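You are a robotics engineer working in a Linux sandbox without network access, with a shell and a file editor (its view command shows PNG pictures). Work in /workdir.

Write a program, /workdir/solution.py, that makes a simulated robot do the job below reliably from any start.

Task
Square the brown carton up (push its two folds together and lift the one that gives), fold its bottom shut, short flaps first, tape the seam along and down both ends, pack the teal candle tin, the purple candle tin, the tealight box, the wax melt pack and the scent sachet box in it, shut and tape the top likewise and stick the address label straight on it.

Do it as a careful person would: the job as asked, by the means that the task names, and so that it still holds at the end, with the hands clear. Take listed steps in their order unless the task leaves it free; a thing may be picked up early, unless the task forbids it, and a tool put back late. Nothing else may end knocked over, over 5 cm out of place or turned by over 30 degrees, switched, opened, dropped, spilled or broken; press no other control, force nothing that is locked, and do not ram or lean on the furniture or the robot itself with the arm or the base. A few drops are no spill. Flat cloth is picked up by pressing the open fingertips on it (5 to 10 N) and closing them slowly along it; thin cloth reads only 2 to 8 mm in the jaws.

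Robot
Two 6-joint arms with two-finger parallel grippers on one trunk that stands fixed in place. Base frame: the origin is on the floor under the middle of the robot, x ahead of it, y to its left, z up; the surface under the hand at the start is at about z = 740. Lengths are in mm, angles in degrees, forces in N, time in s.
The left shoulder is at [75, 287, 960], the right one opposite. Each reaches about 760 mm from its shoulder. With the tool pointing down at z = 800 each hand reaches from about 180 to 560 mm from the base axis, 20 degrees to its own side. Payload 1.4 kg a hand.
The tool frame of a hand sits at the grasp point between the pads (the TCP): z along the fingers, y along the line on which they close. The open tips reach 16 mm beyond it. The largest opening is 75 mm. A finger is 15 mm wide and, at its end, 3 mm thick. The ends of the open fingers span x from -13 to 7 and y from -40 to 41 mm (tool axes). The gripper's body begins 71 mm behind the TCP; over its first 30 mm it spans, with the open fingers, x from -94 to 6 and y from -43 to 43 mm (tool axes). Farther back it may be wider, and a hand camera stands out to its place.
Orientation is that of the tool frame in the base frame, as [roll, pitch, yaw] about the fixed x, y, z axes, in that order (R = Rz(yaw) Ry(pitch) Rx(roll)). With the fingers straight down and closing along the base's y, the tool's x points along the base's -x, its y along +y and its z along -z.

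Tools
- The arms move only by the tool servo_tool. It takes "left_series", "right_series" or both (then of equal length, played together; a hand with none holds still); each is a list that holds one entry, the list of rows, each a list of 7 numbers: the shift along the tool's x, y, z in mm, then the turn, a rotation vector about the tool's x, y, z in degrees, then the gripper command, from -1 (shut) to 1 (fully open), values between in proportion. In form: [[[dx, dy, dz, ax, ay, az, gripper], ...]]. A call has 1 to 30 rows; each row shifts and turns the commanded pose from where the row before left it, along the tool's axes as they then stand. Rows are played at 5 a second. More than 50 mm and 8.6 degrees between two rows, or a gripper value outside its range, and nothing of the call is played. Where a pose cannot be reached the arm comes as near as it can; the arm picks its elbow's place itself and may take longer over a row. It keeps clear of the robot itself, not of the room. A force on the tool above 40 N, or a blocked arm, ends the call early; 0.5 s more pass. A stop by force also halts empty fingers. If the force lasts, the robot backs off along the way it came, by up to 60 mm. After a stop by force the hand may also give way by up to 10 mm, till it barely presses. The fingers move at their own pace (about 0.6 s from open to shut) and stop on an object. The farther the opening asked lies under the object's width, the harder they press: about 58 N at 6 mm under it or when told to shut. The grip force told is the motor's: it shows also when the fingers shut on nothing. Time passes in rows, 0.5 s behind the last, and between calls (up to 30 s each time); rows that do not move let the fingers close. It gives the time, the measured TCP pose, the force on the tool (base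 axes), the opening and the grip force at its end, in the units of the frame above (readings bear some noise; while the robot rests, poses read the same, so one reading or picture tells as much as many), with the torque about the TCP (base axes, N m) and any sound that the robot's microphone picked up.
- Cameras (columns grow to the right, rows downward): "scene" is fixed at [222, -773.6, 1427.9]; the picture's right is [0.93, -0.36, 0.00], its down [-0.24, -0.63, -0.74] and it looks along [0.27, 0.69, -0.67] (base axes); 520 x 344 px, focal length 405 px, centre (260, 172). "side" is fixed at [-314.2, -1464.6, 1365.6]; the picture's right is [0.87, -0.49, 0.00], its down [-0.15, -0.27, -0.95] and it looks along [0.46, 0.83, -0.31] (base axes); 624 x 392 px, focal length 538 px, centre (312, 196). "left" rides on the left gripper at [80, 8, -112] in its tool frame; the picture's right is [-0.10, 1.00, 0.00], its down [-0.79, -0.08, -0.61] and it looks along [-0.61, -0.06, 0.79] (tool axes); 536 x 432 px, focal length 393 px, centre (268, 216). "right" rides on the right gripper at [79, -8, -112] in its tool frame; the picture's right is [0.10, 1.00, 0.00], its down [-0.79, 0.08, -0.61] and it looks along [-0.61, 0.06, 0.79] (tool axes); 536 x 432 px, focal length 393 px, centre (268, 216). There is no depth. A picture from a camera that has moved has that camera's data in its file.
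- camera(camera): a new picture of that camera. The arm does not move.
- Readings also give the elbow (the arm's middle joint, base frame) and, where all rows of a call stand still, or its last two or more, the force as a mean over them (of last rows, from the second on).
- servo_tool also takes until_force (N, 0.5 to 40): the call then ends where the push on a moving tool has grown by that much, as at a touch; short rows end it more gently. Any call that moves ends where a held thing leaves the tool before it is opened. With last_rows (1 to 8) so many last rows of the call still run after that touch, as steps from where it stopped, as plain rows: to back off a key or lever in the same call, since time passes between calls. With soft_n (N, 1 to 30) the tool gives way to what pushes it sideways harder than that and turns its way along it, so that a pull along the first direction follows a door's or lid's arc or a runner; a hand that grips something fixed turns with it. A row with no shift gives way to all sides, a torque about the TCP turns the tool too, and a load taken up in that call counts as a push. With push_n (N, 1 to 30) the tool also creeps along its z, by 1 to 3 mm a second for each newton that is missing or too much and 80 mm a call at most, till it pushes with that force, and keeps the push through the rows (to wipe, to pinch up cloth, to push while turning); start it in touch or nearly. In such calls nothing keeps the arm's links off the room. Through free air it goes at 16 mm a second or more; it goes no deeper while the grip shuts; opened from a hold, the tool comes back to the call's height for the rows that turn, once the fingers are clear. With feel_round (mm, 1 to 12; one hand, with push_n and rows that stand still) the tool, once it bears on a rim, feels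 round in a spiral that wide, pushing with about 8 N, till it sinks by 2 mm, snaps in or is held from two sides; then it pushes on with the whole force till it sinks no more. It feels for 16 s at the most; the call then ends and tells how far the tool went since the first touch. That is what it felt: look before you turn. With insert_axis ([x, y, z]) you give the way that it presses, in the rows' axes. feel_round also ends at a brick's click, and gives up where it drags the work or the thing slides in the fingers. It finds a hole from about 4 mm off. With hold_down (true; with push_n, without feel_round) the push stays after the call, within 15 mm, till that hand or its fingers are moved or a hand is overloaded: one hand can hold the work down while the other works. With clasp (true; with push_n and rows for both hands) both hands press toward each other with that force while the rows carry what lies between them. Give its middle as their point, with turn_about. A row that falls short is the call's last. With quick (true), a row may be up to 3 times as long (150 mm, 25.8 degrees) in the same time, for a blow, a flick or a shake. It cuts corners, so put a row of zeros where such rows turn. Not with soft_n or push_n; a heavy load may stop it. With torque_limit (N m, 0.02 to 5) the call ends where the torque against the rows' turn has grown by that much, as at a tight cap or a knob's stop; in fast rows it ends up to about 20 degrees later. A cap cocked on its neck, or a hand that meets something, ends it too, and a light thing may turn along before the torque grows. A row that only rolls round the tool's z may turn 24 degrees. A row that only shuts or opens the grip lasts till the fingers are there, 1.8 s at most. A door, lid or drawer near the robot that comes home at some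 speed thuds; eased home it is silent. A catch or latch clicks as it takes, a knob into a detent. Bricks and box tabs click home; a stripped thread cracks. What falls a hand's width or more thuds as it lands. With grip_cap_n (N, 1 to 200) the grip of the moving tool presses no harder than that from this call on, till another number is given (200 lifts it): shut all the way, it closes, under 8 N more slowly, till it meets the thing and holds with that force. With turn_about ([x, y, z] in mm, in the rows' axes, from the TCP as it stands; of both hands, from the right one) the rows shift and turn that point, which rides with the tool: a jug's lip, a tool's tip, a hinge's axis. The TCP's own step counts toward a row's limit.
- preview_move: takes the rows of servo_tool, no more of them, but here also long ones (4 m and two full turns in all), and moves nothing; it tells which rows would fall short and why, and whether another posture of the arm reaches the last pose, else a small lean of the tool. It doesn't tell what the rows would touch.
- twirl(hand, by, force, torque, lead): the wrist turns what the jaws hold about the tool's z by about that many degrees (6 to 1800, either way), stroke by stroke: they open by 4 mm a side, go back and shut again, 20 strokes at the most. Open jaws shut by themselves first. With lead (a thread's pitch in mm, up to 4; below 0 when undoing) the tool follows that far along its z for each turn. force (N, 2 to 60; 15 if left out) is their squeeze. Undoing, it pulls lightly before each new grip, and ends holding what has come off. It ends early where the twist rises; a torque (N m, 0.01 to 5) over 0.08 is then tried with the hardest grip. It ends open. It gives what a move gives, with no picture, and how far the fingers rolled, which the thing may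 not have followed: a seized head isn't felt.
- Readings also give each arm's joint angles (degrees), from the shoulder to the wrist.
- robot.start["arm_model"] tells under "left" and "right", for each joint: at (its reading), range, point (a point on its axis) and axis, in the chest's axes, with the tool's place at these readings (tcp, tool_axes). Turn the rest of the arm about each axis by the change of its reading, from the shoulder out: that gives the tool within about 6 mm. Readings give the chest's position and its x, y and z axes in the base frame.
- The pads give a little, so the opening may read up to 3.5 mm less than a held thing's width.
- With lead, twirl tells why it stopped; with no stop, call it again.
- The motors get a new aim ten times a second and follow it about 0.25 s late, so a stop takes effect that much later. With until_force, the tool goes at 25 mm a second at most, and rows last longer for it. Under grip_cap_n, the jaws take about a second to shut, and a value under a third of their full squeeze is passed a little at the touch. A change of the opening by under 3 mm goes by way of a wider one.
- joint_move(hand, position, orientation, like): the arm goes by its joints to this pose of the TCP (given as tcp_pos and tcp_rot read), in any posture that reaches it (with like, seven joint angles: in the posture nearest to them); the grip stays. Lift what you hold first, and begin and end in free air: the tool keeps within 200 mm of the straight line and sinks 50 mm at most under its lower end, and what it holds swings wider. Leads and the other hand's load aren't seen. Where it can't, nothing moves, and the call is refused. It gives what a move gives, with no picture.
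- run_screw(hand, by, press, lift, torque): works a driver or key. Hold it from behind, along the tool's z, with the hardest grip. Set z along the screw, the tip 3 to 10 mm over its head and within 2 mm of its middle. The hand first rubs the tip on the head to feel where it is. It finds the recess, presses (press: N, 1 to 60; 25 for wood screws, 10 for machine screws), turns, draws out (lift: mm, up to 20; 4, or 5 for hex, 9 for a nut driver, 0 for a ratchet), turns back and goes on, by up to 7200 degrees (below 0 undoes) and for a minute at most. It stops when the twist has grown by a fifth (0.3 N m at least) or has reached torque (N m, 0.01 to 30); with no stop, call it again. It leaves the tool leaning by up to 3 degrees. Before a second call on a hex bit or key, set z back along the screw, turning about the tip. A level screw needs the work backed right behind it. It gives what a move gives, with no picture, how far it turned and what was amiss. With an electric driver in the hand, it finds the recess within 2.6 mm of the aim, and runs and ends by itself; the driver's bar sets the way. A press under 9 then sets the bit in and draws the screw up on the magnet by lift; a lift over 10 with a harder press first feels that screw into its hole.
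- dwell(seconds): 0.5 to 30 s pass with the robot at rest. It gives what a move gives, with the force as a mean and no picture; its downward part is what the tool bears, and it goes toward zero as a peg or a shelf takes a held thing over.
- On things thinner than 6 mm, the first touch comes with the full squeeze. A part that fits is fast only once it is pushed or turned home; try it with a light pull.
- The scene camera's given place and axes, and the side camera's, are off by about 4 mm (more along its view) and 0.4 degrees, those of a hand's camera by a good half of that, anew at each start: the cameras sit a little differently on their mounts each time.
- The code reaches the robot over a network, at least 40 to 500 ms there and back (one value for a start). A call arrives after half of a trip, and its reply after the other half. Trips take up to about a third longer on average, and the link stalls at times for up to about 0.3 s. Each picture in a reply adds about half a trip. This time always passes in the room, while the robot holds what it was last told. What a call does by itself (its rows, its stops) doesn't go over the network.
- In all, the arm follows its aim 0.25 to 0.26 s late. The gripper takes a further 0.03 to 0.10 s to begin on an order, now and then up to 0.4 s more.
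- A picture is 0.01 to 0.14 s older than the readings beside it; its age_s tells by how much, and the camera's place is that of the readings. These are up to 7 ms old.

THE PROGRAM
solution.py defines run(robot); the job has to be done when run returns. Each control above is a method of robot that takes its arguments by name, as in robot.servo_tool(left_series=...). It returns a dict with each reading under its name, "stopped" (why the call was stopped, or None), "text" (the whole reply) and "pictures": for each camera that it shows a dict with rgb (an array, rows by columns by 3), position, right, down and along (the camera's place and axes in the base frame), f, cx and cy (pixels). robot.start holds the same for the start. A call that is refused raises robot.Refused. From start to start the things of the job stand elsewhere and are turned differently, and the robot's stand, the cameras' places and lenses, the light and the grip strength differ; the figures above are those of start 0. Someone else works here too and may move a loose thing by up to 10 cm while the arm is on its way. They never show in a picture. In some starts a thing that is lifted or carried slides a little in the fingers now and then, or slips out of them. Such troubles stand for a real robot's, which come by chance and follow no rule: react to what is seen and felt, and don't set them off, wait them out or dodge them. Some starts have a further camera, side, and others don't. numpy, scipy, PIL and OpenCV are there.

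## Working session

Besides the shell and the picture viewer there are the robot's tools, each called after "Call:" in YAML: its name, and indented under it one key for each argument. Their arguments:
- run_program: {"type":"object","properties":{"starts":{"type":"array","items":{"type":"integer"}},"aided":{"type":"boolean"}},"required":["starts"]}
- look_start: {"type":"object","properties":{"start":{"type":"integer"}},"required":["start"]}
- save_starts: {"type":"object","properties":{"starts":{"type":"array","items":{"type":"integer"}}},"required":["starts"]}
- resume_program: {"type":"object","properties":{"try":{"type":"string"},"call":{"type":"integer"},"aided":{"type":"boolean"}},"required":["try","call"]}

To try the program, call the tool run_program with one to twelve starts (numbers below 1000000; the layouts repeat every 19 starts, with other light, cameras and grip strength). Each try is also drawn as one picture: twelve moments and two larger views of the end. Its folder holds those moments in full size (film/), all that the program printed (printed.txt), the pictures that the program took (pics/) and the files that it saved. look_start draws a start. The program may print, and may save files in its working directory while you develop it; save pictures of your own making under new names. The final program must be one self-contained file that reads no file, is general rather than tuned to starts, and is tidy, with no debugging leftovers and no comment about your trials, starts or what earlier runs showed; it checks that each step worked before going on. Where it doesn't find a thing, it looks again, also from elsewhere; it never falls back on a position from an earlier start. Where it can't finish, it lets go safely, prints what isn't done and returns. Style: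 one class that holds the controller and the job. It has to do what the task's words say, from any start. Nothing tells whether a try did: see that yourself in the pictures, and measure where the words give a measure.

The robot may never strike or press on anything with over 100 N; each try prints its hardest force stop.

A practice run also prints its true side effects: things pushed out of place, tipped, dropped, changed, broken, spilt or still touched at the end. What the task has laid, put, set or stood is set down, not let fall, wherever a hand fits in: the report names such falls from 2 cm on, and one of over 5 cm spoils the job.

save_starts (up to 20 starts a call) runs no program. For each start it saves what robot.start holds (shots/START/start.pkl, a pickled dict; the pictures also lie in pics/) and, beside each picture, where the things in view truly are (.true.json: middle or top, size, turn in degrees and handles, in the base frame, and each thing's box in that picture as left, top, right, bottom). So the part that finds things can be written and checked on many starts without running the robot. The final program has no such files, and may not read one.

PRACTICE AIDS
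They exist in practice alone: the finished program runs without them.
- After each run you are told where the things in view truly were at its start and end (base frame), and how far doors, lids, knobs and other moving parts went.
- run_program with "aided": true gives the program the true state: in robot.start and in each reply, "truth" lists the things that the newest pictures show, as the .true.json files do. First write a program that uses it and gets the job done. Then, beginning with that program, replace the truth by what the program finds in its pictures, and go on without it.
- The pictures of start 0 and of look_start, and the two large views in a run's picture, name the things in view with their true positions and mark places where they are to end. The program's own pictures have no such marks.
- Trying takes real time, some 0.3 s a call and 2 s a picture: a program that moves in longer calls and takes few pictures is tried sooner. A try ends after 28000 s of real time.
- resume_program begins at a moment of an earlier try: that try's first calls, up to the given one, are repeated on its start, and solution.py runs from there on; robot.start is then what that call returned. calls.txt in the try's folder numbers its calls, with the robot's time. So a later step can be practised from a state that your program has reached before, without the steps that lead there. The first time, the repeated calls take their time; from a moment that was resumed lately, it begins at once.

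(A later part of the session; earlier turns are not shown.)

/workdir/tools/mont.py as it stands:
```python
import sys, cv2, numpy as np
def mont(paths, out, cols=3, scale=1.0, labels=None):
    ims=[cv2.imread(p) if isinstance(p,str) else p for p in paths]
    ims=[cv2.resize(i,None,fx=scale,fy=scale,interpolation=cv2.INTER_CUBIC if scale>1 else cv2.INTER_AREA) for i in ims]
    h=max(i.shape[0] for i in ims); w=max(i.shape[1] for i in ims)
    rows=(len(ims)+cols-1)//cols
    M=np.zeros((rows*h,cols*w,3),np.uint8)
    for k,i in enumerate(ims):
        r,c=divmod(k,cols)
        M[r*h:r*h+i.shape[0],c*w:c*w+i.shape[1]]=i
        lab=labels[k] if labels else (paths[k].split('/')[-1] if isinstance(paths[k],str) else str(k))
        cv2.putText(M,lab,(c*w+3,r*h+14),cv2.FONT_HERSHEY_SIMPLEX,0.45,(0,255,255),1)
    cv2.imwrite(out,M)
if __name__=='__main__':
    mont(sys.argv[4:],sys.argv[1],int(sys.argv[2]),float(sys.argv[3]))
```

View /workdir/runs/002_start0/film.png

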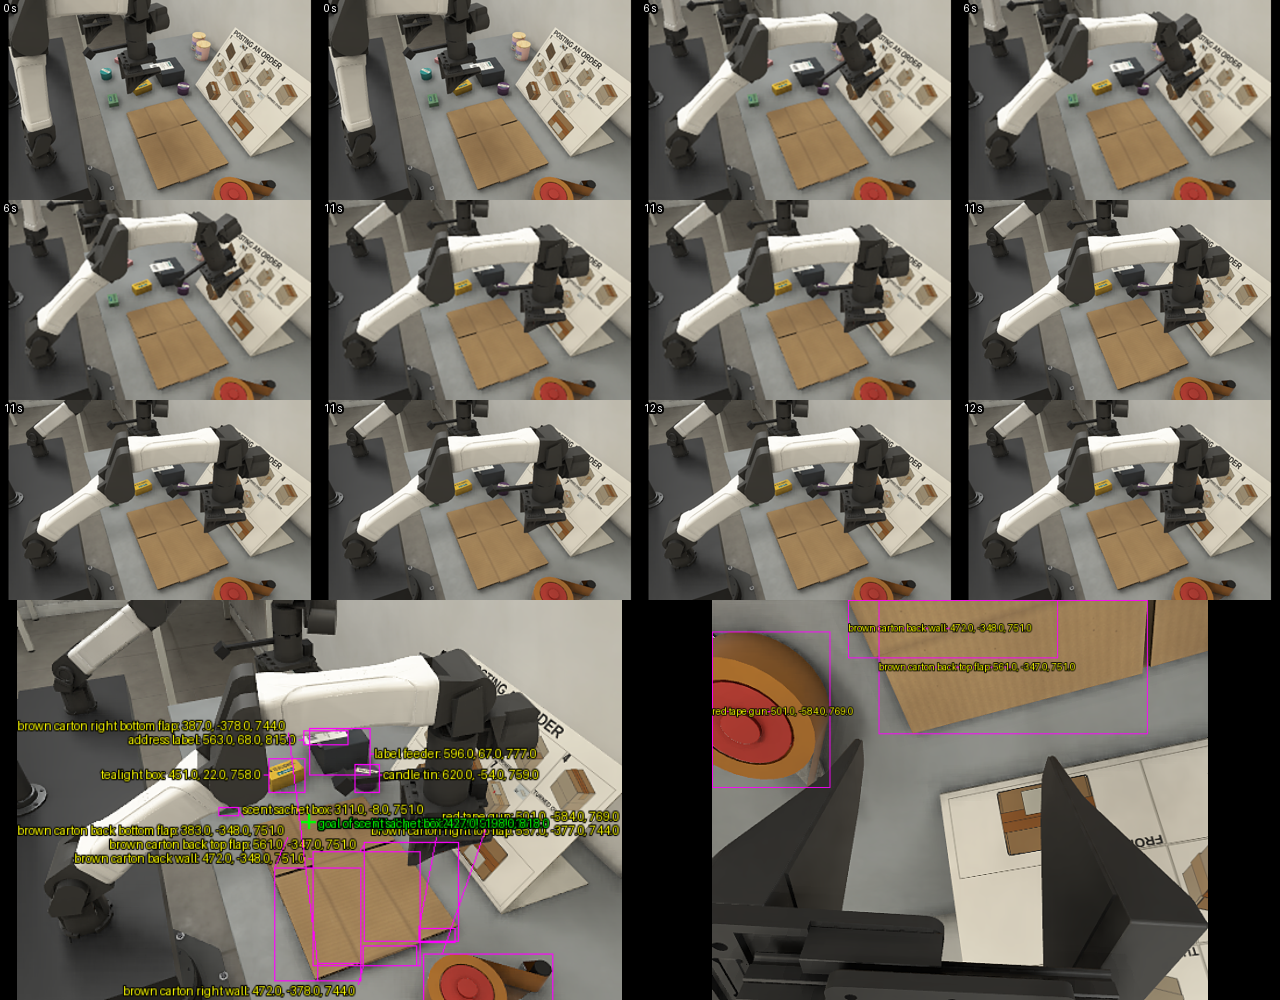

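```bash
cd /workdir; python3 -c "
import sys,cv2; sys.path.insert(0,'tools')
from mont import mont
P='runs/002_start0/pics/'
mont([cv2.imread(P+n)[::-1,::-1].copy() for n in ['005_right.png','008_right.png','015_left.png','012_right.png']],'view/a.png',2,1.5)
"
```

```text
(no output)
```

View /workdir/view/a.png

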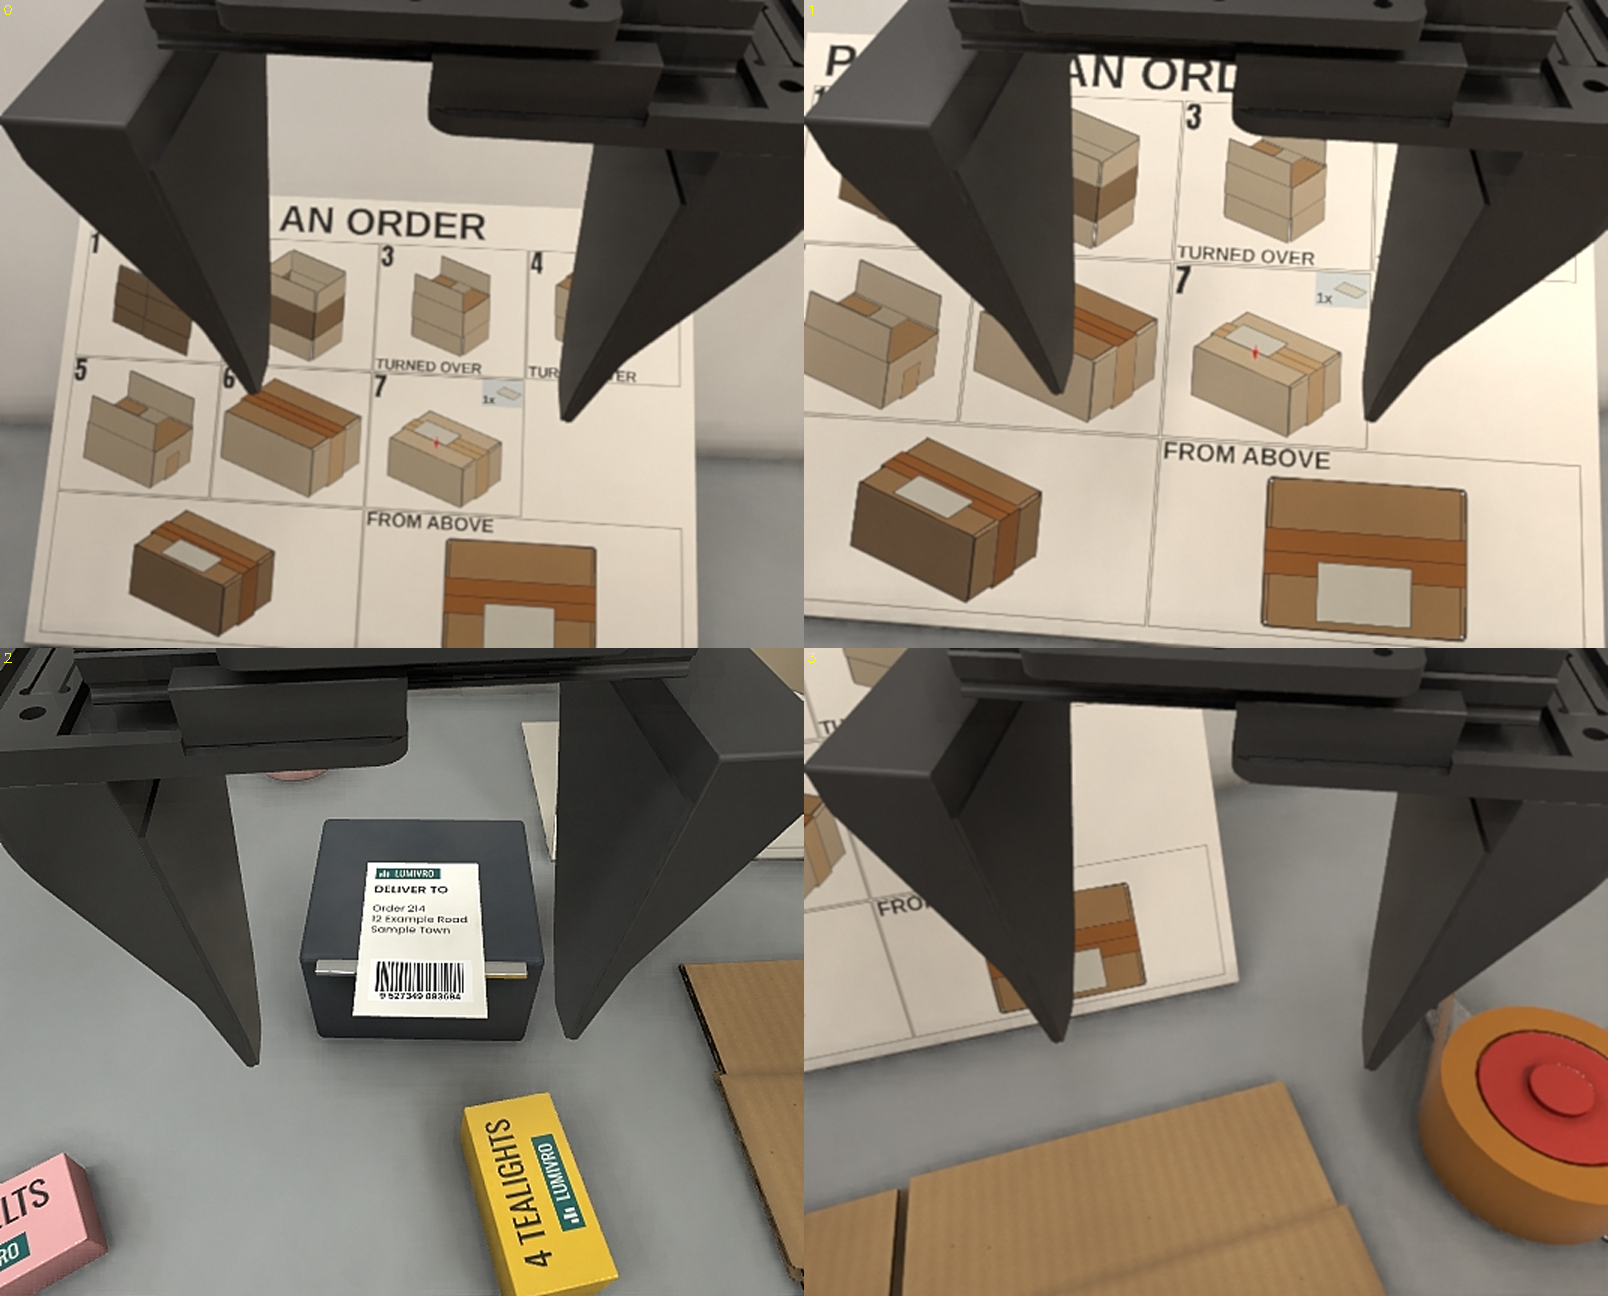

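```bash
cd /workdir; cat > tools/kin0.py <<'EOF'
import pickle,numpy as np
from scipy.spatial.transform import Rotation as Rot
np.set_printoptions(precision=3,suppress=True,linewidth=150)
def zero_model(m,q0):
    pts=np.array(m['point'],float); ax=np.array(m['axis'],float); tcp=np.array(m['tcp'],float); R=np.array(m['tool_axes'],float).T
    at=np.array(m['at'])
    for i in range(7):
        if i==2: continue
        a=ax[i]/np.linalg.norm(ax[i]); M=Rot.from_rotvec(a*np.radians(q0[i]-at[i])).as_matrix(); c=pts[i].copy()
        pts[i+1:]=(pts[i+1:]-c)@M.T+c; ax[i+1:]=ax[i+1:]@M.T; tcp=M@(tcp-c)+c; R=M@R
    return pts,ax,tcp,R
for s in [0,5,11]:
    st=pickle.load(open(f'shots/{s}/start.pkl','rb'))
    for h in ['left','right']:
        p,a,t,R=zero_model(st['arm_model'][h],[0,0,0,90,0,90,0])
        print(s,h); print(np.c_[p,a]); print(t); print(R)
EOF
python3 tools/kin0.py
```

```text
0 left
[[ 60.    300.    -40.9     0.      0.     -1.   ]
 [ 79.981 299.983   0.     -0.      1.      0.   ]
 [ 79.981 299.983   0.      0.      0.      0.   ]
 [ 79.968 299.963 263.966  -0.      1.     -0.   ]
 [325.041 300.037 323.998  -0.      1.      0.   ]
 [399.028 300.016 363.471   0.      0.      1.   ]
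 [434.343 300.013 323.964  -1.     -0.     -0.   ]]
[565.363 300.029 280.016]
[[-0. -0.  1.]
 [ 0.  1.  0.]
 [-1.  0.  0.]]
0 right
[[  60.    -300.     -40.9      0.       0.       1.   ]
 [  80.    -299.993    0.      -0.       1.       0.   ]
 [  80.    -299.993    0.       0.       0.       0.   ]
 [  80.064 -300.009  263.976   -0.       1.       0.   ]
 [ 325.016 -299.973  323.969   -0.       1.       0.   ]
 [ 399.019 -299.97   363.459   -0.      -0.      -1.   ]
 [ 434.316 -300.005  323.93     1.       0.      -0.   ]]
[ 565.267 -299.966  279.98 ]
[[-0. -0.  1.]
 [-0.  1.  0.]
 [-1. -0. -0.]]
5 left
[[ 60.    300.    -40.9     0.      0.     -1.   ]
 [ 80.    299.973   0.      0.      1.      0.   ]
 [ 80.    299.973   0.      0.      0.      0.   ]
 [ 79.956 300.009 264.024   0.      1.     -0.   ]
 [324.99  299.928 323.971   0.      1.      0.   ]
 [398.914 299.988 363.462  -0.      0.      1.   ]
 [434.292 299.989 324.003  -1.      0.     -0.   ]]
[565.219 299.966 279.973]
[[ 0.  0.  1.]
 [ 0.  1. -0.]
 [-1.  0.  0.]]
5 right
[[  60.    -300.     -40.9      0.       0.       1.   ]
 [  79.988 -299.941   -0.      -0.       1.       0.   ]
 [  79.988 -299.941   -0.       0.       0.       0.   ]
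 [  79.983 -299.992  264.026   -0.       1.       0.   ]
 [ 325.016 -299.943  324.011   -0.       1.       0.   ]
 [ 399.01  -299.992  363.478    0.       0.      -1.   ]
 [ 434.318 -300.05   324.012    1.       0.       0.   ]]
[ 565.268 -299.98   279.958]
[[ 0. -0.  1.]
 [-0.  1.  0.]
 [-1.  0.  0.]]
11 left
[[ 60.    300.    -40.9     0.      0.     -1.   ]
 [ 80.041 299.954   0.     -0.      1.      0.   ]
 [ 80.041 299.954   0.      0.      0.      0.   ]
 [ 80.059 299.966 263.985  -0.      1.      0.   ]
 [325.022 299.986 324.035  -0.      1.      0.   ]
 [399.054 300.061 363.494   0.      0.      1.   ]
 [434.323 300.009 323.996  -1.     -0.     -0.   ]]
[565.392 300.072 279.994]
[[-0. -0.  1.]
 [ 0.  1.  0.]
 [-1.  0.  0.]]
11 right
[[  60.    -300.     -40.9      0.       0.       1.   ]
 [  79.997 -300.003    0.      -0.       1.       0.   ]
 [  79.997 -300.003    0.       0.       0.       0.   ]
 [  79.952 -299.99   263.995   -0.       1.      -0.   ]
 [ 324.992 -299.93   323.998   -0.       1.      -0.   ]
 [ 398.944 -299.994  363.445    0.       0.      -1.   ]
 [ 434.292 -300.051  324.021    1.       0.       0.   ]]
[ 565.21  -300.06   279.971]
[[ 0. -0.  1.]
 [ 0.  1.  0.]
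 [-1.  0.  0.]]
```

```bash
cd /workdir; cat > kin.py <<'EOF'
import numpy as np
from scipy.spatial.transform import Rotation as Rot
LO=np.array([-148,-88,2,-88,2,-118.]); HI=np.array([173,118,175,88,178,118.])
R0=np.array([[0,0,1.],[0,1,0],[-1,0,0]])
def rx(a): c,s=np.cos(np.radians(a)),np.sin(np.radians(a)); return np.array([[1,0,0],[0,c,-s],[0,s,c]])
def ry(a): c,s=np.cos(np.radians(a)),np.sin(np.radians(a)); return np.array([[c,0,s],[0,1,0],[-s,0,c]])
def rz(a): c,s=np.cos(np.radians(a)),np.sin(np.radians(a)); return np.array([[c,-s,0],[s,c,0],[0,0,1]])
DOWN=np.diag([-1.,1,-1])
def fk(h,q,all=False):
    s=1 if h=='right' else -1
    p=np.array([60,-300*s,960.]); R=rz(s*q[0]); P=[p]
    p=p+R@[20,0,0]; R=R@ry(q[1]); P.append(p)
    p=p+R@[0,0,264]; R=R@ry(q[2]-90); P.append(p)
    p=p+R@[245,0,60]; R=R@ry(q[3]); P.append(p)
    p=p+R@[74,0,0]; R=R@rz(-s*(q[4]-90))@rx(s*q[5]); P.append(p)
    P.append(p+R@[95,0,0])
    p=p+R@[166.3,0,-44]; P.append(p)
    return (p,R@R0,P) if all else (p,R@R0)
def ik(h,p,R):
    s=1 if h=='right' else -1
    w=np.array(p,float)-166.3*R[:,2]-44*R[:,0]-[60,-300*s,960]
    a=np.degrees(np.arctan2(w[1],w[0])); M=rz(-a)@R@R0.T
    z=M[:,0]; yaw=np.degrees(np.arcsin(np.clip(z[1],-1,1))); pit=np.degrees(np.arctan2(-z[2],z[0]))
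    if pit<-90: pit+=360
    N=(ry(pit)@rz(yaw)).T@M; roll=np.degrees(np.arctan2(N[2,1],N[1,1]))
    x=np.hypot(w[0],w[1])-20-74*np.cos(np.radians(pit)); y=w[2]+74*np.sin(np.radians(pit))
    L2=np.hypot(245,60); d=np.hypot(x,y); c=(d*d-264**2-L2**2)/(2*264*L2)
    if abs(c)>1: return None
    b=np.arccos(c); q2=np.degrees(np.arctan2(x,y)-np.arctan2(L2*np.sin(b),264+L2*np.cos(b)))
    q3=np.degrees(b)+np.degrees(np.arctan2(60,245))
    return np.array([s*a,q2,q3,pit-q2-q3+90,90-s*yaw,s*roll])
def margin(h,p,R):
    q=ik(h,p,R)
    if q is None: return -99
    return min((q-LO).min(),(HI-q).min(),q[2]-14)
def E(yaw,pitch=0,roll=0):
    "pitch>0: fingers lean away from the robot"
    return rz(yaw)@ry(-pitch)@rx(roll)@DOWN
if __name__=='__main__':
    import pickle
    np.set_printoptions(precision=2,suppress=True,linewidth=150)
    for s in [0,5,11]:
        st=pickle.load(open(f'shots/{s}/start.pkl','rb'))
        for h in ['left','right']:
            q=np.delete(st[h+'_joint angles'],2); p,R=fk(h,q)
            print(q,p-st[h+'_tcp_pos'],Rot.from_matrix(R).as_euler('xyz',degrees=True),st[h+'_tcp_rot'],ik(h,p,R))
    for pit in [-20,0,20,40,60,90]:
        print('pitch',pit)
        for z in [745,800,850,900,950,1000,1050,1100]:
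            xs=[x for x in range(60,900,10) if margin('right',[x,-300,z],E(0,pit))>1]
            print('  z',z,(xs[0],xs[-1],len(xs)==(xs[-1]-xs[0])//10+1) if xs else None,end='')
        print()
EOF
python3 kin.py
```

```text
[41.3 11.8 83.8 84.1 89.7 41.1] [ 0.23 -0.15  0.01] [-179.58    0.03  179.8 ] [-179.6, 0.0, 179.8] [41.3 11.8 83.8 84.1 89.7 41.1]
[16.2 13.5 87.9 78.5 89.7 15.9] [-0.03 -0.19 -0.41] [ 179.68    0.01 -179.7 ] [179.7, 0.1, -179.7] [16.2 13.5 87.9 78.5 89.7 15.9]
[-22.4   5.7 104.4  69.7  90.5 -22. ] [ 0.14 -0.1   0.15] [ 179.46   -0.   -179.6 ] [179.5, 0.0, -179.6] [-22.4   5.7 104.4  69.7  90.5 -22. ]
[14.9 11.8 97.  70.9 89.7 14.7] [0.01 0.04 0.11] [ 179.63    0.21 -179.8 ] [179.7, 0.2, -179.8] [14.9 11.8 97.  70.9 89.7 14.7]
[-37.6   4.7  89.6  85.5  90.4 -37.3] [ 0.37 -0.39  0.04] [ 179.56   -0.08 -179.7 ] [179.6, -0.1, -179.7] [-37.6   4.7  89.6  85.5  90.4 -37.3]
[33.4 19.9 86.5 73.6 90.1 33. ] [0.04 0.03 0.08] [-179.92    0.05 -179.6 ] [-179.9, 0.0, -179.6] [33.4 19.9 86.5 73.6 90.1 33. ]
pitch -20
  z 745 (60, 460, True)  z 800 (60, 450, True)  z 850 (60, 420, True)  z 900 (60, 380, True)  z 950 (100, 310, True)  z 1000 None  z 1050 None  z 1100 None
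pitch 0
  z 745 (130, 550, True)  z 800 (80, 540, True)  z 850 (60, 530, True)  z 900 (60, 510, True)  z 950 (100, 470, True)  z 1000 (170, 400, True)  z 1050 None  z 1100 None
pitch 20
  z 745 (210, 630, True)  z 800 (160, 630, True)  z 850 (90, 620, True)  z 900 (80, 600, True)  z 950 (100, 580, True)  z 1000 (130, 550, True)  z 1050 (170, 500, True)  z 1100 (260, 410, True)
pitch 40
  z 745 (300, 710, True)  z 800 (280, 710, True)  z 850 (180, 700, True)  z 900 (150, 690, True)  z 950 (140, 670, True)  z 1000 (140, 650, True)  z 1050 (140, 610, True)  z 1100 (150, 570, True)
pitch 60
  z 745 (400, 770, True)  z 800 (360, 780, True)  z 850 (350, 780, True)  z 900 (250, 770, True)  z 950 (220, 760, True)  z 1000 (190, 740, True)  z 1050 (190, 710, True)  z 1100 (190, 680, True)
pitch 90
  z 745 (650, 800, True)  z 800 (630, 820, True)  z 850 (600, 830, True)  z 900 (540, 830, True)  z 950 (410, 830, True)  z 1000 (360, 820, True)  z 1050 (280, 810, True)  z 1100 (250, 800, True)
```

```bash
cd /workdir; cat > dev.py <<'EOF'
import numpy as np, pickle, cv2
from scipy.spatial.transform import Rotation as Rot
from kin import *
np.set_printoptions(precision=1,suppress=True,linewidth=170)
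def pose(r,h):
    return np.array(r[h+'_tcp_pos'],float), Rot.from_euler('xyz', r[h+'_tcp_rot'], degrees=True).as_matrix()
def ang(R0,R1): return np.degrees(Rot.from_matrix(R0.T@R1).magnitude())
def ypr(R):
    a=Rot.from_matrix(R@DOWN).as_euler('ZYX',degrees=True); return np.array([a[0],-a[1],a[2]])
def dense(p0,R0,p1,R1,step=35,a=7):
    rv=Rot.from_matrix(R0.T@R1).as_rotvec()
    n=int(max(1,np.ceil(np.linalg.norm(p1-p0)/step),np.ceil(np.degrees(np.linalg.norm(rv))/a)))
    return [(p0+(p1-p0)*(i+1)/n,R0@Rot.from_rotvec(rv*(i+1)/n).as_matrix()) for i in range(n)]
def torows(p0,R0,poses,g):
    rows=[]
    for p,R in poses:
        rows.append([*map(float,R0.T@(p-p0)),*map(float,Rot.from_matrix(R0.T@R).as_rotvec(degrees=True)),float(g)]); p0,R0=p,R
    return rows
class Dev:
    def __init__(s,robot):
        s.robot=robot; s.r=robot.start; s.g={h:(1 if s.r[h+'_grip_width']>70 else -1) for h in('left','right')}; s.n=0
    def st(s,h,tag=''):
        r=s.r; p,R=pose(r,h)
        print(f"{tag} t={r['time_s']} {h} p={p} ypr={ypr(R)} F={np.array(r.get(h+'_mean force',r[h+'_wrist_force']))} w={r[h+'_grip_width']} stop={r['stopped']}",[ (k,v) for k,v in r.items() if not k.startswith(('left_','right_','chest','truth','pictures','text','time_s','stopped','arm_model')) and 'joints allow' not in k])
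    def rows(s,h,rows,**kw):
        s.r=s.robot.servo_tool(**{h+'_series':[rows]},**kw); return s.r
    def go(s,h,p,R,g=None,step=35,**kw):
        if g is not None: s.g[h]=g
        p0,R0=pose(s.r,h); P=dense(p0,R0,np.array(p,float),R,step)
        m=min(margin(h,*x) for x in P)
        if m<0: print('  !! margin',m)
        rows=torows(p0,R0,P,s.g[h])
        for i in range(0,len(rows),30): s.rows(h,rows[i:i+30],**kw)
        s.st(h,f'go {np.array(p,float)}')
    def jm(s,h,p,R):
        s.r=s.robot.joint_move(hand=h,position=[float(x) for x in p],orientation=[float(x) for x in Rot.from_matrix(R).as_euler('xyz',degrees=True)]); s.st(h,f'jm {np.array(p,float)}')
    def cam(s,c):
        s.r=s.robot.camera(camera=c); return s.r['pictures'][c]
EOF
cat > solution.py <<'EOF'
import sys; sys.path.insert(0,'/workdir')
from dev import *
def run(robot):
    d=Dev(robot)
    d.go('right',[380,-480,950],E(-25,0)); d.cam('right'); print([t for t in d.r['truth'] if 'tape' in t['name']])
    d.go('right',[400,-560,900],E(-20,0)); d.cam('right')
    d.go('right',[470,-590,880],E(-30,5)); d.cam('right')
    d.go('right',[520,-590,860],E(-30,15)); d.cam('right')
    d.go('right',[400,-560,900],E(-20,0))
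    d.go('right',[400,-660,860],E(40,10)); d.cam('right')
    d.go('right',[440,-680,830],E(30,25)); d.cam('right')
    d.go('right',[440,-680,900],E(30,25))
    d.go('right',[500,-480,900],E(-70,20)); d.cam('right')
    d.go('right',[560,-500,850],E(-70,30)); d.cam('right'); d.cam('side'); d.cam('scene')
    d.go('left',[300,330,900],E(0,0),-1)
    d.go('left',[330,350,780],E(0,0),-1)
    for i in range(10):
        d.rows('left',[[0,0,4,0,0,0,-1]]); d.st('left','down4')
    for i in range(3):
        d.rows('left',[[0,0,0,0,0,0,-1]]*3); d.st('left','still')
    for i in range(6):
        d.rows('left',[[0,0,-4,0,0,0,-1]]); d.st('left','up4')
EOF
```

```text
(no output)
```

Call:
run_program:
  starts: [0]
  aided: true

```text
start 0: the program crashed; ended at 3 s after 2 calls; force stops 0; side effects: none; picture: runs/003_start0/film.png
truly, at the start (base frame, mm): brown carton middle [471.0, -198.0, 742.0], turned -90.0 degrees; candle tin middle [322.0, 179.0, 759.0], turned 124.0 degrees; brown carton inside top [427.0, -198.0, 818.0], turned -90.0 degrees; candle tin middle [620.0, -54.0, 759.0], turned -35.0 degrees; tealight box middle [451.0, 22.0, 758.0], turned 11.0 degrees; wax melt pack middle [431.0, 267.0, 752.0], turned -58.0 degrees; scent sachet box middle [311.0, -8.0, 751.0], turned -95.0 degrees; address label middle [563.0, 68.0, 815.0], turned -92.0 degrees; brown carton left bottom flap middle [386.0, -168.0, 748.0], turned to 0.0 degrees (shut 90.0, open 0.0); brown carton front bottom flap middle [382.0, -198.0, 742.0], turned to 0.0 degrees (shut 90.0, open 0.0); brown carton left wall middle [471.0, -168.0, 748.0], turned to 2.0 degrees (shut 90.0, open 0.0); brown carton back bottom flap middle [383.0, -348.0, 751.0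], turned to 0.0 degrees (shut 90.0, open 0.0); brown carton right bottom flap middle [387.0, -378.0, 744.0], turned to -0.0 degrees (shut 90.0, open 0.0); brown carton back wall middle [472.0, -348.0, 751.0], turned to 178.0 degrees (shut 90.0, open 0.0); brown carton left top flap middle [556.0, -167.0, 748.0], turned to 0.0 degrees (shut 90.0, open 0.0); brown carton right wall middle [472.0, -378.0, 744.0], turned to 2.0 degrees (shut 90.0, open 0.0)
truly, at the end (base frame, mm): brown carton middle [471.0, -198.0, 742.0], turned -90.0 degrees; candle tin middle [322.0, 179.0, 759.0], turned 124.0 degrees; brown carton inside top [427.0, -198.0, 818.0], turned -90.0 degrees; candle tin middle [620.0, -54.0, 759.0], turned -35.0 degrees; tealight box middle [451.0, 22.0, 758.0], turned 11.0 degrees; wax melt pack middle [431.0, 267.0, 752.0], turned -58.0 degrees; scent sachet box middle [311.0, -8.0, 751.0], turned -95.0 degrees; address label middle [563.0, 68.0, 815.0], turned -92.0 degrees; brown carton right bottom flap middle [387.0, -378.0, 744.0], turned to -0.0 degrees (shut 90.0, open 0.0); brown carton back bottom flap middle [383.0, -348.0, 751.0], turned to 0.0 degrees (shut 90.0, open 0.0); red tape gun middle [501.0, -584.0, 769.0], turned 24.0 degrees; brown carton right wall middle [472.0, -378.0, 744.0], turned to 2.0 degrees (shut 90.0, open 0.0); brown carton back wall middle [472.0, -348.0, 751.0], turned to 178.0 degrees (shut 90.0, open 0.0); brown carton back top flap middle [561.0, -347.0, 751.0], turned to 0.0 degrees (shut 90.0, open 0.0); brown carton front bottom flap middle [382.0, -198.0, 742.0], turned to 0.0 degrees (shut 90.0, open 0.0); brown carton left bottom flap middle [386.0, -168.0, 748.0], turned to 0.0 degrees (shut 90.0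, open 0.0)
truly, parts that move: brown carton left bottom flap turns from 90 (shut) to 0 (open) degrees: 0 at the start, 0 to 0 on the way, 0 at the end; brown carton front bottom flap turns from 90 (shut) to 0 (open) degrees: 0 at the start, 0 to 0 on the way, 0 at the end; brown carton left wall turns from 90 (shut) to 0 (open) degrees: 2 at the start, 2 to 2 on the way, 2 at the end; brown carton back bottom flap turns from 90 (shut) to 0 (open) degrees: 0 at the start, 0 to 0 on the way, 0 at the end; brown carton right bottom flap turns from 90 (shut) to 0 (open) degrees: -0 at the start, -0 to -0 on the way, -0 at the end; brown carton back wall turns from 90 (shut) to 0 (open) degrees: 178 at the start, 178 to 178 on the way, 178 at the end; brown carton left top flap turns from 90 (shut) to 0 (open) degrees: 0 at the start, 0 to 0 on the way, 0 at the end; brown carton right wall turns from 90 (shut) to 0 (open) degrees: 2 at the start, 2 to 2 on the way, 2 at the end
go [ 380. -480.  950.] t=2.2 right p=[ 380.6 -481.6  950.1] ypr=[-24.9   0.2  -0.1] F=[-3.3  1.6 -2.4] w=75.1 stop=None []
[{'name': 'red tape gun', 'centre': [501.0, -584.0, 769.0], 'size': [307.0, 125.0, 58.0], 'yaw': 24.0, 'tilt': 0, 'foot_top_z': [740.0, 798.0], 'handles': [[423.0, -637.0, 769.0]]}]
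Traceback (most recent call last):
  File "solution.py", line 6, in run
    d.go('right',[400,-560,900],E(-20,0)); d.cam('right')
    ~~~~^^^^^^^^^^^^^^^^^^^^^^^^^^^^^^^^^
  File "/workdir/dev.py", line 29, in go
    p0,R0=pose(s.r,h); P=dense(p0,R0,np.array(p,float),R,step)
          ~~~~^^^^^^^
  File "/workdir/dev.py", line 6, in pose
    return np.array(r[h+'_tcp_pos'],float), Rot.from_euler('xyz', r[h+'_tcp_rot'], degrees=True).as_matrix()
                    ~^^^^^^^^^^^^^^
KeyError: 'right_tcp_pos'
```

```bash
cd /workdir; python3 - <<'EOF'
s=open('dev.py').read()
s=s.replace("s.r=s.robot.camera(camera=c); return s.r['pictures'][c]","s.c=s.robot.camera(camera=c); s.truth=s.c.get('truth'); return s.c['pictures'][c]")
open('dev.py','w').write(s)
s=open('solution.py').read()
s=s.replace("print([t for t in d.r['truth'] if 'tape' in t['name']])","print(list(d.c), d.c['text'])")
open('solution.py','w').write(s)
EOF
```

```text
(no output)
```

Call:
run_program:
  starts: [0]
  aided: true

```text
start 0: the program ran to its end; ended at 40 s after 41 calls; force stops 0; side effects: none; picture: runs/004_start0/film.png
truly, at the start (base frame, mm): brown carton middle [471.0, -198.0, 742.0], turned -90.0 degrees; candle tin middle [322.0, 179.0, 759.0], turned 124.0 degrees; brown carton inside top [427.0, -198.0, 818.0], turned -90.0 degrees; candle tin middle [620.0, -54.0, 759.0], turned -35.0 degrees; tealight box middle [451.0, 22.0, 758.0], turned 11.0 degrees; wax melt pack middle [431.0, 267.0, 752.0], turned -58.0 degrees; scent sachet box middle [311.0, -8.0, 751.0], turned -95.0 degrees; address label middle [563.0, 68.0, 815.0], turned -92.0 degrees; brown carton left bottom flap middle [386.0, -168.0, 748.0], turned to 0.0 degrees (shut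 90.0, open 0.0); brown carton front bottom flap middle [382.0, -198.0, 742.0], turned to 0.0 degrees (shut 90.0, open 0.0); brown carton left wall middle [471.0, -168.0, 748.0], turned to 2.0 degrees (shut 90.0, open 0.0); brown carton back bottom flap middle [383.0, -348.0, 751.0], turned to 0.0 degrees (shut 90.0, open 0.0); brown carton right bottom flap middle [387.0, -378.0, 744.0], turned to -0.0 degrees (shut 90.0, open 0.0); brown carton back wall middle [472.0, -348.0, 751.0], turned to 178.0 degrees (shut 90.0, open 0.0); brown carton left top flap middle [556.0, -167.0, 748.0], turned to 0.0 degrees (shut 90.0, open 0.0); brown carton right wall middle [472.0, -378.0, 744.0], turned to 2.0 degrees (shut 90.0, open 0.0)
truly, at the end (base frame, mm): brown carton middle [471.0, -198.0, 742.0], turned -90.0 degrees; candle tin middle [322.0, 179.0, 759.0], turned 124.0 degrees; brown carton inside top [427.0, -198.0, 818.0], turned -90.0 degrees; candle tin middle [620.0, -54.0, 759.0], turned -35.0 degrees; tealight box middle [451.0, 22.0, 758.0], turned 11.0 degrees; wax melt pack middle [431.0, 267.0, 752.0], turned -58.0 degrees; scent sachet box middle [311.0, -8.0, 751.0], turned -95.0 degrees; address label middle [563.0, 68.0, 815.0], turned -92.0 degrees; red tape gun middle [501.0, -584.0, 769.0], turned 24.0 degrees; brown carton back top flap middle [561.0, -347.0, 751.0], turned to 0.0 degrees (shut 90.0, open 0.0); brown carton right wall middle [472.0, -378.0, 744.0], turned to 2.0 degrees (shut 90.0, open 0.0); brown carton back wall middle [472.0, -348.0, 751.0], turned to 178.0 degrees (shut 90.0, open 0.0); brown carton right bottom flap middle [387.0, -378.0, 744.0], turned to -0.0 degrees (shut 90.0, open 0.0); brown carton back bottom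 flap middle [383.0, -348.0, 751.0], turned to 0.0 degrees (shut 90.0, open 0.0); brown carton front top flap middle [560.0, -197.0, 742.0], turned to 0.0 degrees (shut 90.0, open 0.0); leaflet middle [787.0, -243.0, 873.0], turned -91.0 degrees
truly, parts that move: brown carton left bottom flap turns from 90 (shut) to 0 (open) degrees: 0 at the start, 0 to 0 on the way, 0 at the end; brown carton front bottom flap turns from 90 (shut) to 0 (open) degrees: 0 at the start, 0 to 0 on the way, 0 at the end; brown carton left wall turns from 90 (shut) to 0 (open) degrees: 2 at the start, 2 to 2 on the way, 2 at the end; brown carton back bottom flap turns from 90 (shut) to 0 (open) degrees: 0 at the start, 0 to 0 on the way, 0 at the end; brown carton right bottom flap turns from 90 (shut) to 0 (open) degrees: -0 at the start, -0 to -0 on the way, -0 at the end; brown carton back wall turns from 90 (shut) to 0 (open) degrees: 178 at the start, 178 to 178 on the way, 178 at the end; brown carton left top flap turns from 90 (shut) to 0 (open) degrees: 0 at the start, 0 to 0 on the way, 0 at the end; brown carton right wall turns from 90 (shut) to 0 (open) degrees: 2 at the start, 2 to 2 on the way, 2 at the end
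('right hand out of reach, approached as far as the arm can', 'row 1 (row 1: joint 4 at its end (1 is at the shoulder); short by 24.0 mm and 0.0 degrees)')]
go [ 500. -480.  900.] t=16.9 right p=[ 503.6 -478.8  901. ] ypr=[-70.5  19.6   0.6] F=[ 2.3 -1.   0.4] w=75.1 stop=None []
go [ 560. -500.  850.] t=18.3 right p=[ 558.1 -499.7  849.7] ypr=[-69.8  29.6  -0.6] F=[-5.   1.1  0.5] w=75.1 stop=None []
go [300. 330. 900.] t=21.3 left p=[298.1 329.3 900.7] ypr=[ 0.3 -0.2 -0.1] F=[-0.1 -0.3  0.5] w=0.2 stop=None []
go [330. 350. 780.] t=22.7 left p=[332.3 351.4 781.1] ypr=[-0.3 -0.1  0. ] F=[-1.7 -0.5  1.2] w=0.2 stop=None []
down4 t=23.6 left p=[332.4 351.2 776.9] ypr=[-0.3 -0.1  0. ] F=[ 0.5 -0.4  0.6] w=0.2 stop=None []
down4 t=24.4 left p=[332.7 351.4 772.4] ypr=[-0.3 -0.1  0. ] F=[-0.6 -0.1  0.8] w=0.2 stop=None []
down4 t=25.3 left p=[332.9 351.1 768.4] ypr=[-0.4 -0.1  0. ] F=[-0.5 -0.5  0.4] w=0.2 stop=None []
down4 t=26.1 left p=[331.8 351.  764.8] ypr=[-0.3 -0.1 -0. ] F=[-0.5 -0.9  0.9] w=0.2 stop=None []
down4 t=27.0 left p=[331.8 350.4 760.3] ypr=[-0.5 -0.2 -0. ] F=[-0.5 -0.4  1. ] w=0.2 stop=None []
down4 t=27.9 left p=[331.7 351.1 756.8] ypr=[-0.4 -0.1 -0. ] F=[-0.3  0.1  1.3] w=0.2 stop=None []
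down4 t=28.7 left p=[331.4 350.7 754.8] ypr=[-0.4 -0.1 -0. ] F=[-0.4  0.5  9.7] w=0.2 stop=None []
down4 t=29.7 left p=[331.2 351.  753.9] ypr=[-0.4 -0.2  0.1] F=[ 1.9 -0.3 20. ] w=0.2 stop=None []
down4 t=30.5 left p=[329.3 350.3 752.9] ypr=[-0.5 -0.7  0. ] F=[ 1.2 -0.1 27.8] w=0.2 stop=None []
down4 t=31.4 left p=[326.5 350.4 749.8] ypr=[-0.4 -1.5 -0.1] F=[ 3.   0.4 31.6] w=0.2 stop=None []
still t=32.6 left p=[326.5 350.1 749.9] ypr=[-0.5 -1.5 -0.1] F=[ 2.4 -0.  31.3] w=0.2 stop=None []
still t=33.9 left p=[326.5 350.1 749.9] ypr=[-0.5 -1.5 -0.1] F=[ 2.3  0.1 31.6] w=0.2 stop=None []
still t=35.1 left p=[326.5 350.1 749.9] ypr=[-0.5 -1.5 -0.1] F=[ 2.2  0.1 31.4] w=0.2 stop=None []
up4 t=36.0 left p=[328.3 349.9 752.4] ypr=[-0.5 -1.   0. ] F=[ 0.   0.  29.2] w=0.2 stop=None []
up4 t=36.9 left p=[330.7 350.5 753.6] ypr=[-0.5 -0.6  0.1] F=[ 2.7  0.2 20.8] w=0.2 stop=None []
up4 t=37.7 left p=[331.4 351.2 754.7] ypr=[-0.4 -0.3  0.1] F=[ 3.2 -1.2 10.9] w=0.2 stop=None []
up4 t=38.6 left p=[331.5 350.9 755.8] ypr=[-0.4 -0.2  0.1] F=[ 1.8 -0.1 -1.1] w=0.2 stop=None []
up4 t=39.4 left p=[332.5 350.9 757.8] ypr=[-0.4  0.2  0.2] F=[ 0.7 -0.6 -1.5] w=0.2 stop=None []
up4 t=40.3 left p=[332.2 350.6 762.2] ypr=[-0.5  0.3  0.2] F=[ 1.9  0.  -1.4] w=0.2 stop=None []
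```

```bash
cd /workdir; head -14 runs/004_start0/printed.txt | cut -c1-250; ls runs/004_start0/pics/*.png; python3 -c "
import sys,cv2,glob; sys.path.insert(0,'tools')
from mont import mont
P=sorted(glob.glob('runs/004_start0/pics/*right.png'))[1:]
mont([cv2.imread(n)[::-1,::-1].copy() for n in P],'view/a.png',3,1.0,P)
"
```

```text
go [ 380. -480.  950.] t=2.3 right p=[ 380.2 -482.3  949.8] ypr=[-25.1   0.2  -0.1] F=[-3.7  1.6 -2.5] w=75.1 stop=None []
['stopped', 'text', 'taken', 'truth', 'pictures'] taken
go [ 400. -560.  900.] t=3.8 right p=[ 399.1 -558.1  900.6] ypr=[-20.1  -0.   -0.1] F=[ 2.1 -0.9  0.6] w=75.1 stop=None []
  !! margin -99
go [ 470. -590.  880.] t=5.3 right p=[ 446.  -581.   886.6] ypr=[-26.4   3.4  -0.4] F=[-2.5  0.9  0.6] w=75.1 stop=None [('right hand out of reach, approached as far as the arm can', 'row 3 (row 3: joint 4 at its end (1 is at the shoulder); short by 
  !! margin -99
go [ 520. -590.  860.] t=6.6 right p=[ 470.3 -582.   878.3] ypr=[-27.7   7.5  -0.3] F=[-2.6  0.4  0.3] w=75.1 stop=None [('right hand out of reach, approached as far as the arm can', 'row 2 (row 2: joint 4 at its end (1 is at the shoulder); short by 
go [ 400. -560.  900.] t=8.1 right p=[ 400.9 -559.   895.9] ypr=[-20.2  -0.3   0.6] F=[ 4.1 -2.6  0.6] w=75.1 stop=None []
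go [ 400. -660.  860.] t=10.5 right p=[ 398.8 -660.7  863.3] ypr=[39.8  9.8 -0.4] F=[ 1.3 -1.7  1.2] w=75.1 stop=None []
go [ 440. -680.  830.] t=12.0 right p=[ 438.6 -679.8  830.1] ypr=[31.  24.8 -0.1] F=[ 2.1 -0.5  0.4] w=75.1 stop=None []
  !! margin -99
go [ 440. -680.  900.] t=13.2 right p=[ 438.1 -679.8  840.6] ypr=[30.8 24.9 -0.4] F=[-0.5  1.8  1. ] w=75.1 stop=None [('right hand out of reach, approached as far as the arm can', 'row 1 (row 1: joint 4 at its end (1 is at the shoulder); short by 24
go [ 500. -480.  900.] t=16.9 right p=[ 503.6 -478.8  901. ] ypr=[-70.5  19.6   0.6] F=[ 2.3 -1.   0.4] w=75.1 stop=None []
go [ 560. -500.  850.] t=18.3 right p=[ 558.1 -499.7  849.7] ypr=[-69.8  29.6  -0.6] F=[-5.   1.1  0.5] w=75.1 stop=None []
runs/004_start0/pics/000_left.png
runs/004_start0/pics/000_right.png
runs/004_start0/pics/000_scene.png
runs/004_start0/pics/000_side.png
runs/004_start0/pics/002_right.png
runs/004_start0/pics/004_right.png
runs/004_start0/pics/007_right.png
runs/004_start0/pics/009_right.png
runs/004_start0/pics/013_right.png
runs/004_start0/pics/015_right.png
runs/004_start0/pics/019_right.png
runs/004_start0/pics/021_right.png
runs/004_start0/pics/022_side.png
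runs/004_start0/pics/023_scene.png
```

View /workdir/view/a.png

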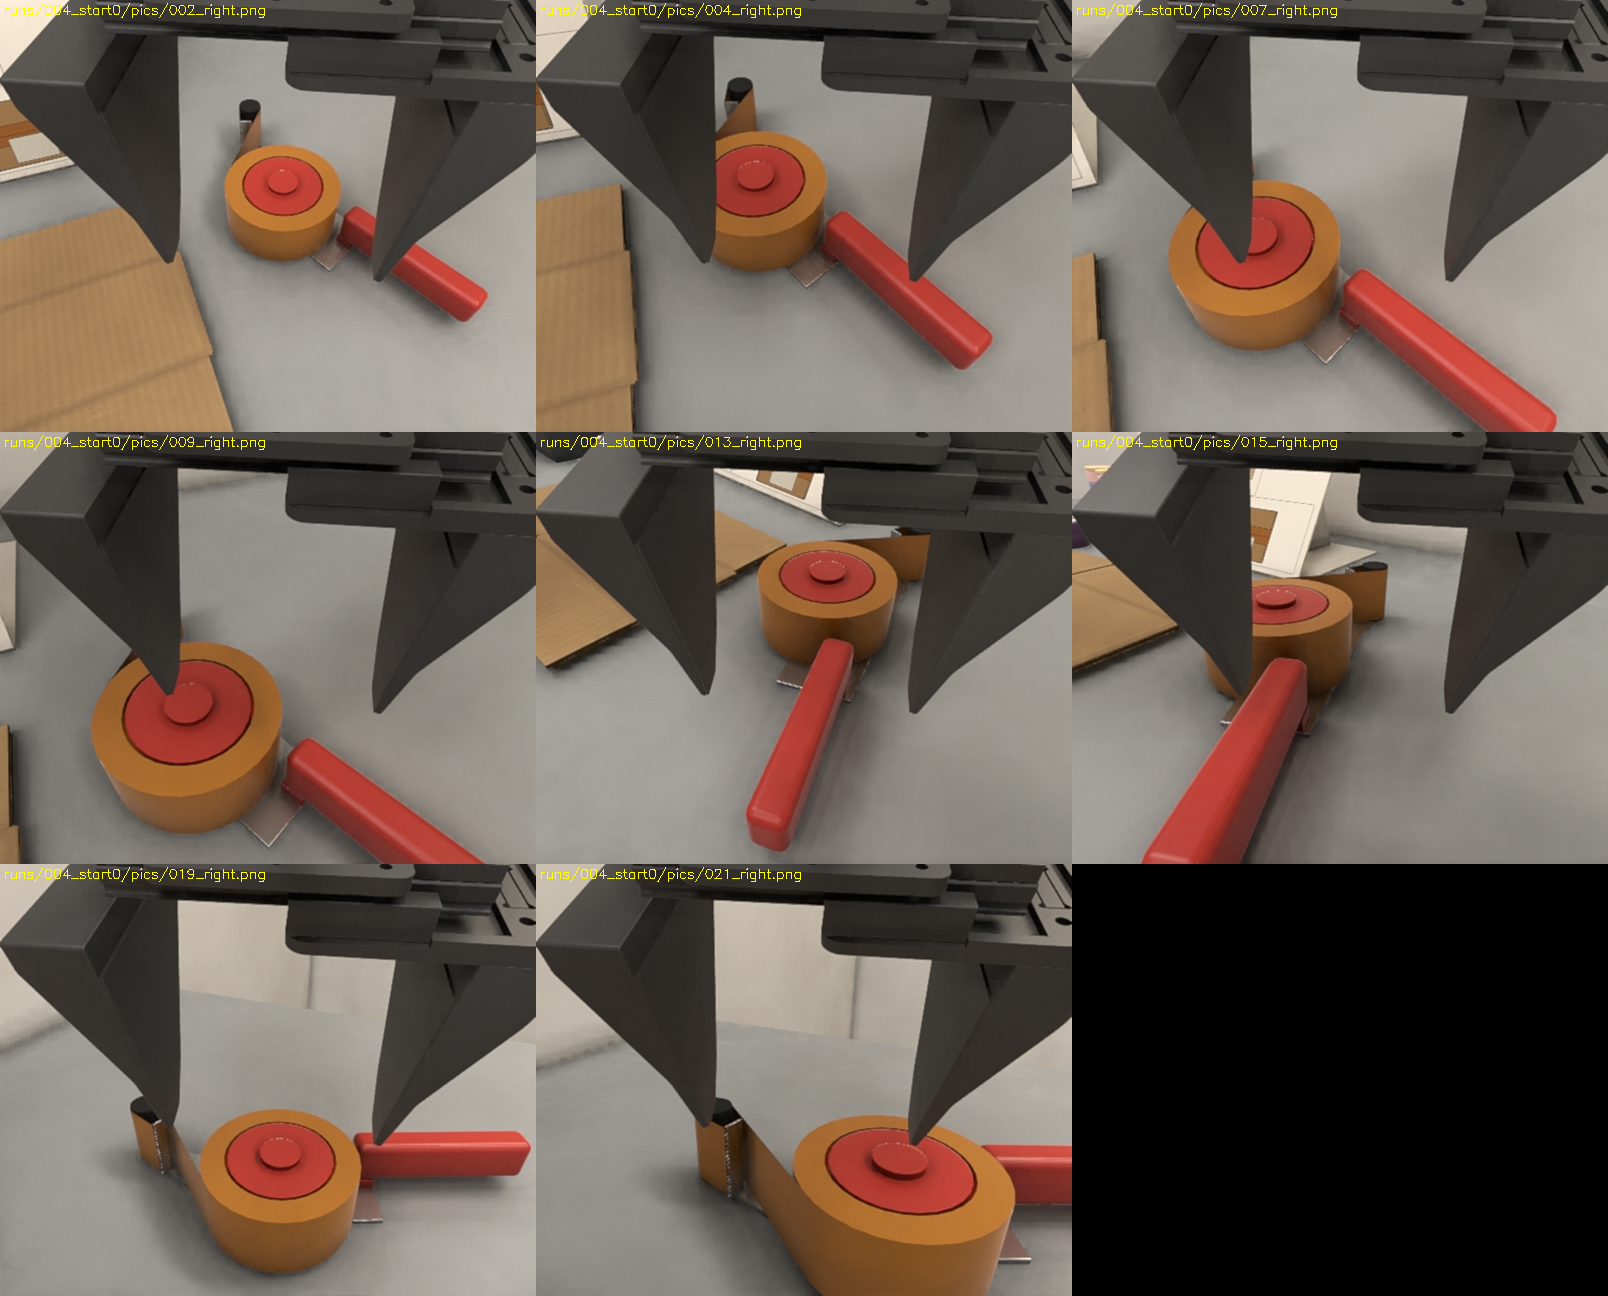

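```bash
cd /workdir; python3 -c "
import sys,cv2,glob; sys.path.insert(0,'tools')
from mont import mont
P='runs/004_start0/pics/'
def c(n,x,y,w=130,h=130,flip=True):
    im=cv2.imread(n)
    if flip: im=im[::-1,::-1]
    return im[y:y+h,x:x+w].copy()
mont([c(P+'002_right.png',190,70),c(P+'004_right.png',140,50),c(P+'019_right.png',100,210),c(P+'021_right.png',130,220),c(P+'015_right.png',220,100),c('shots/4/pics/000_scene.png',370,214,flip=False)],'view/a.png',3,4.0)
"
```

```text
(no output)
```

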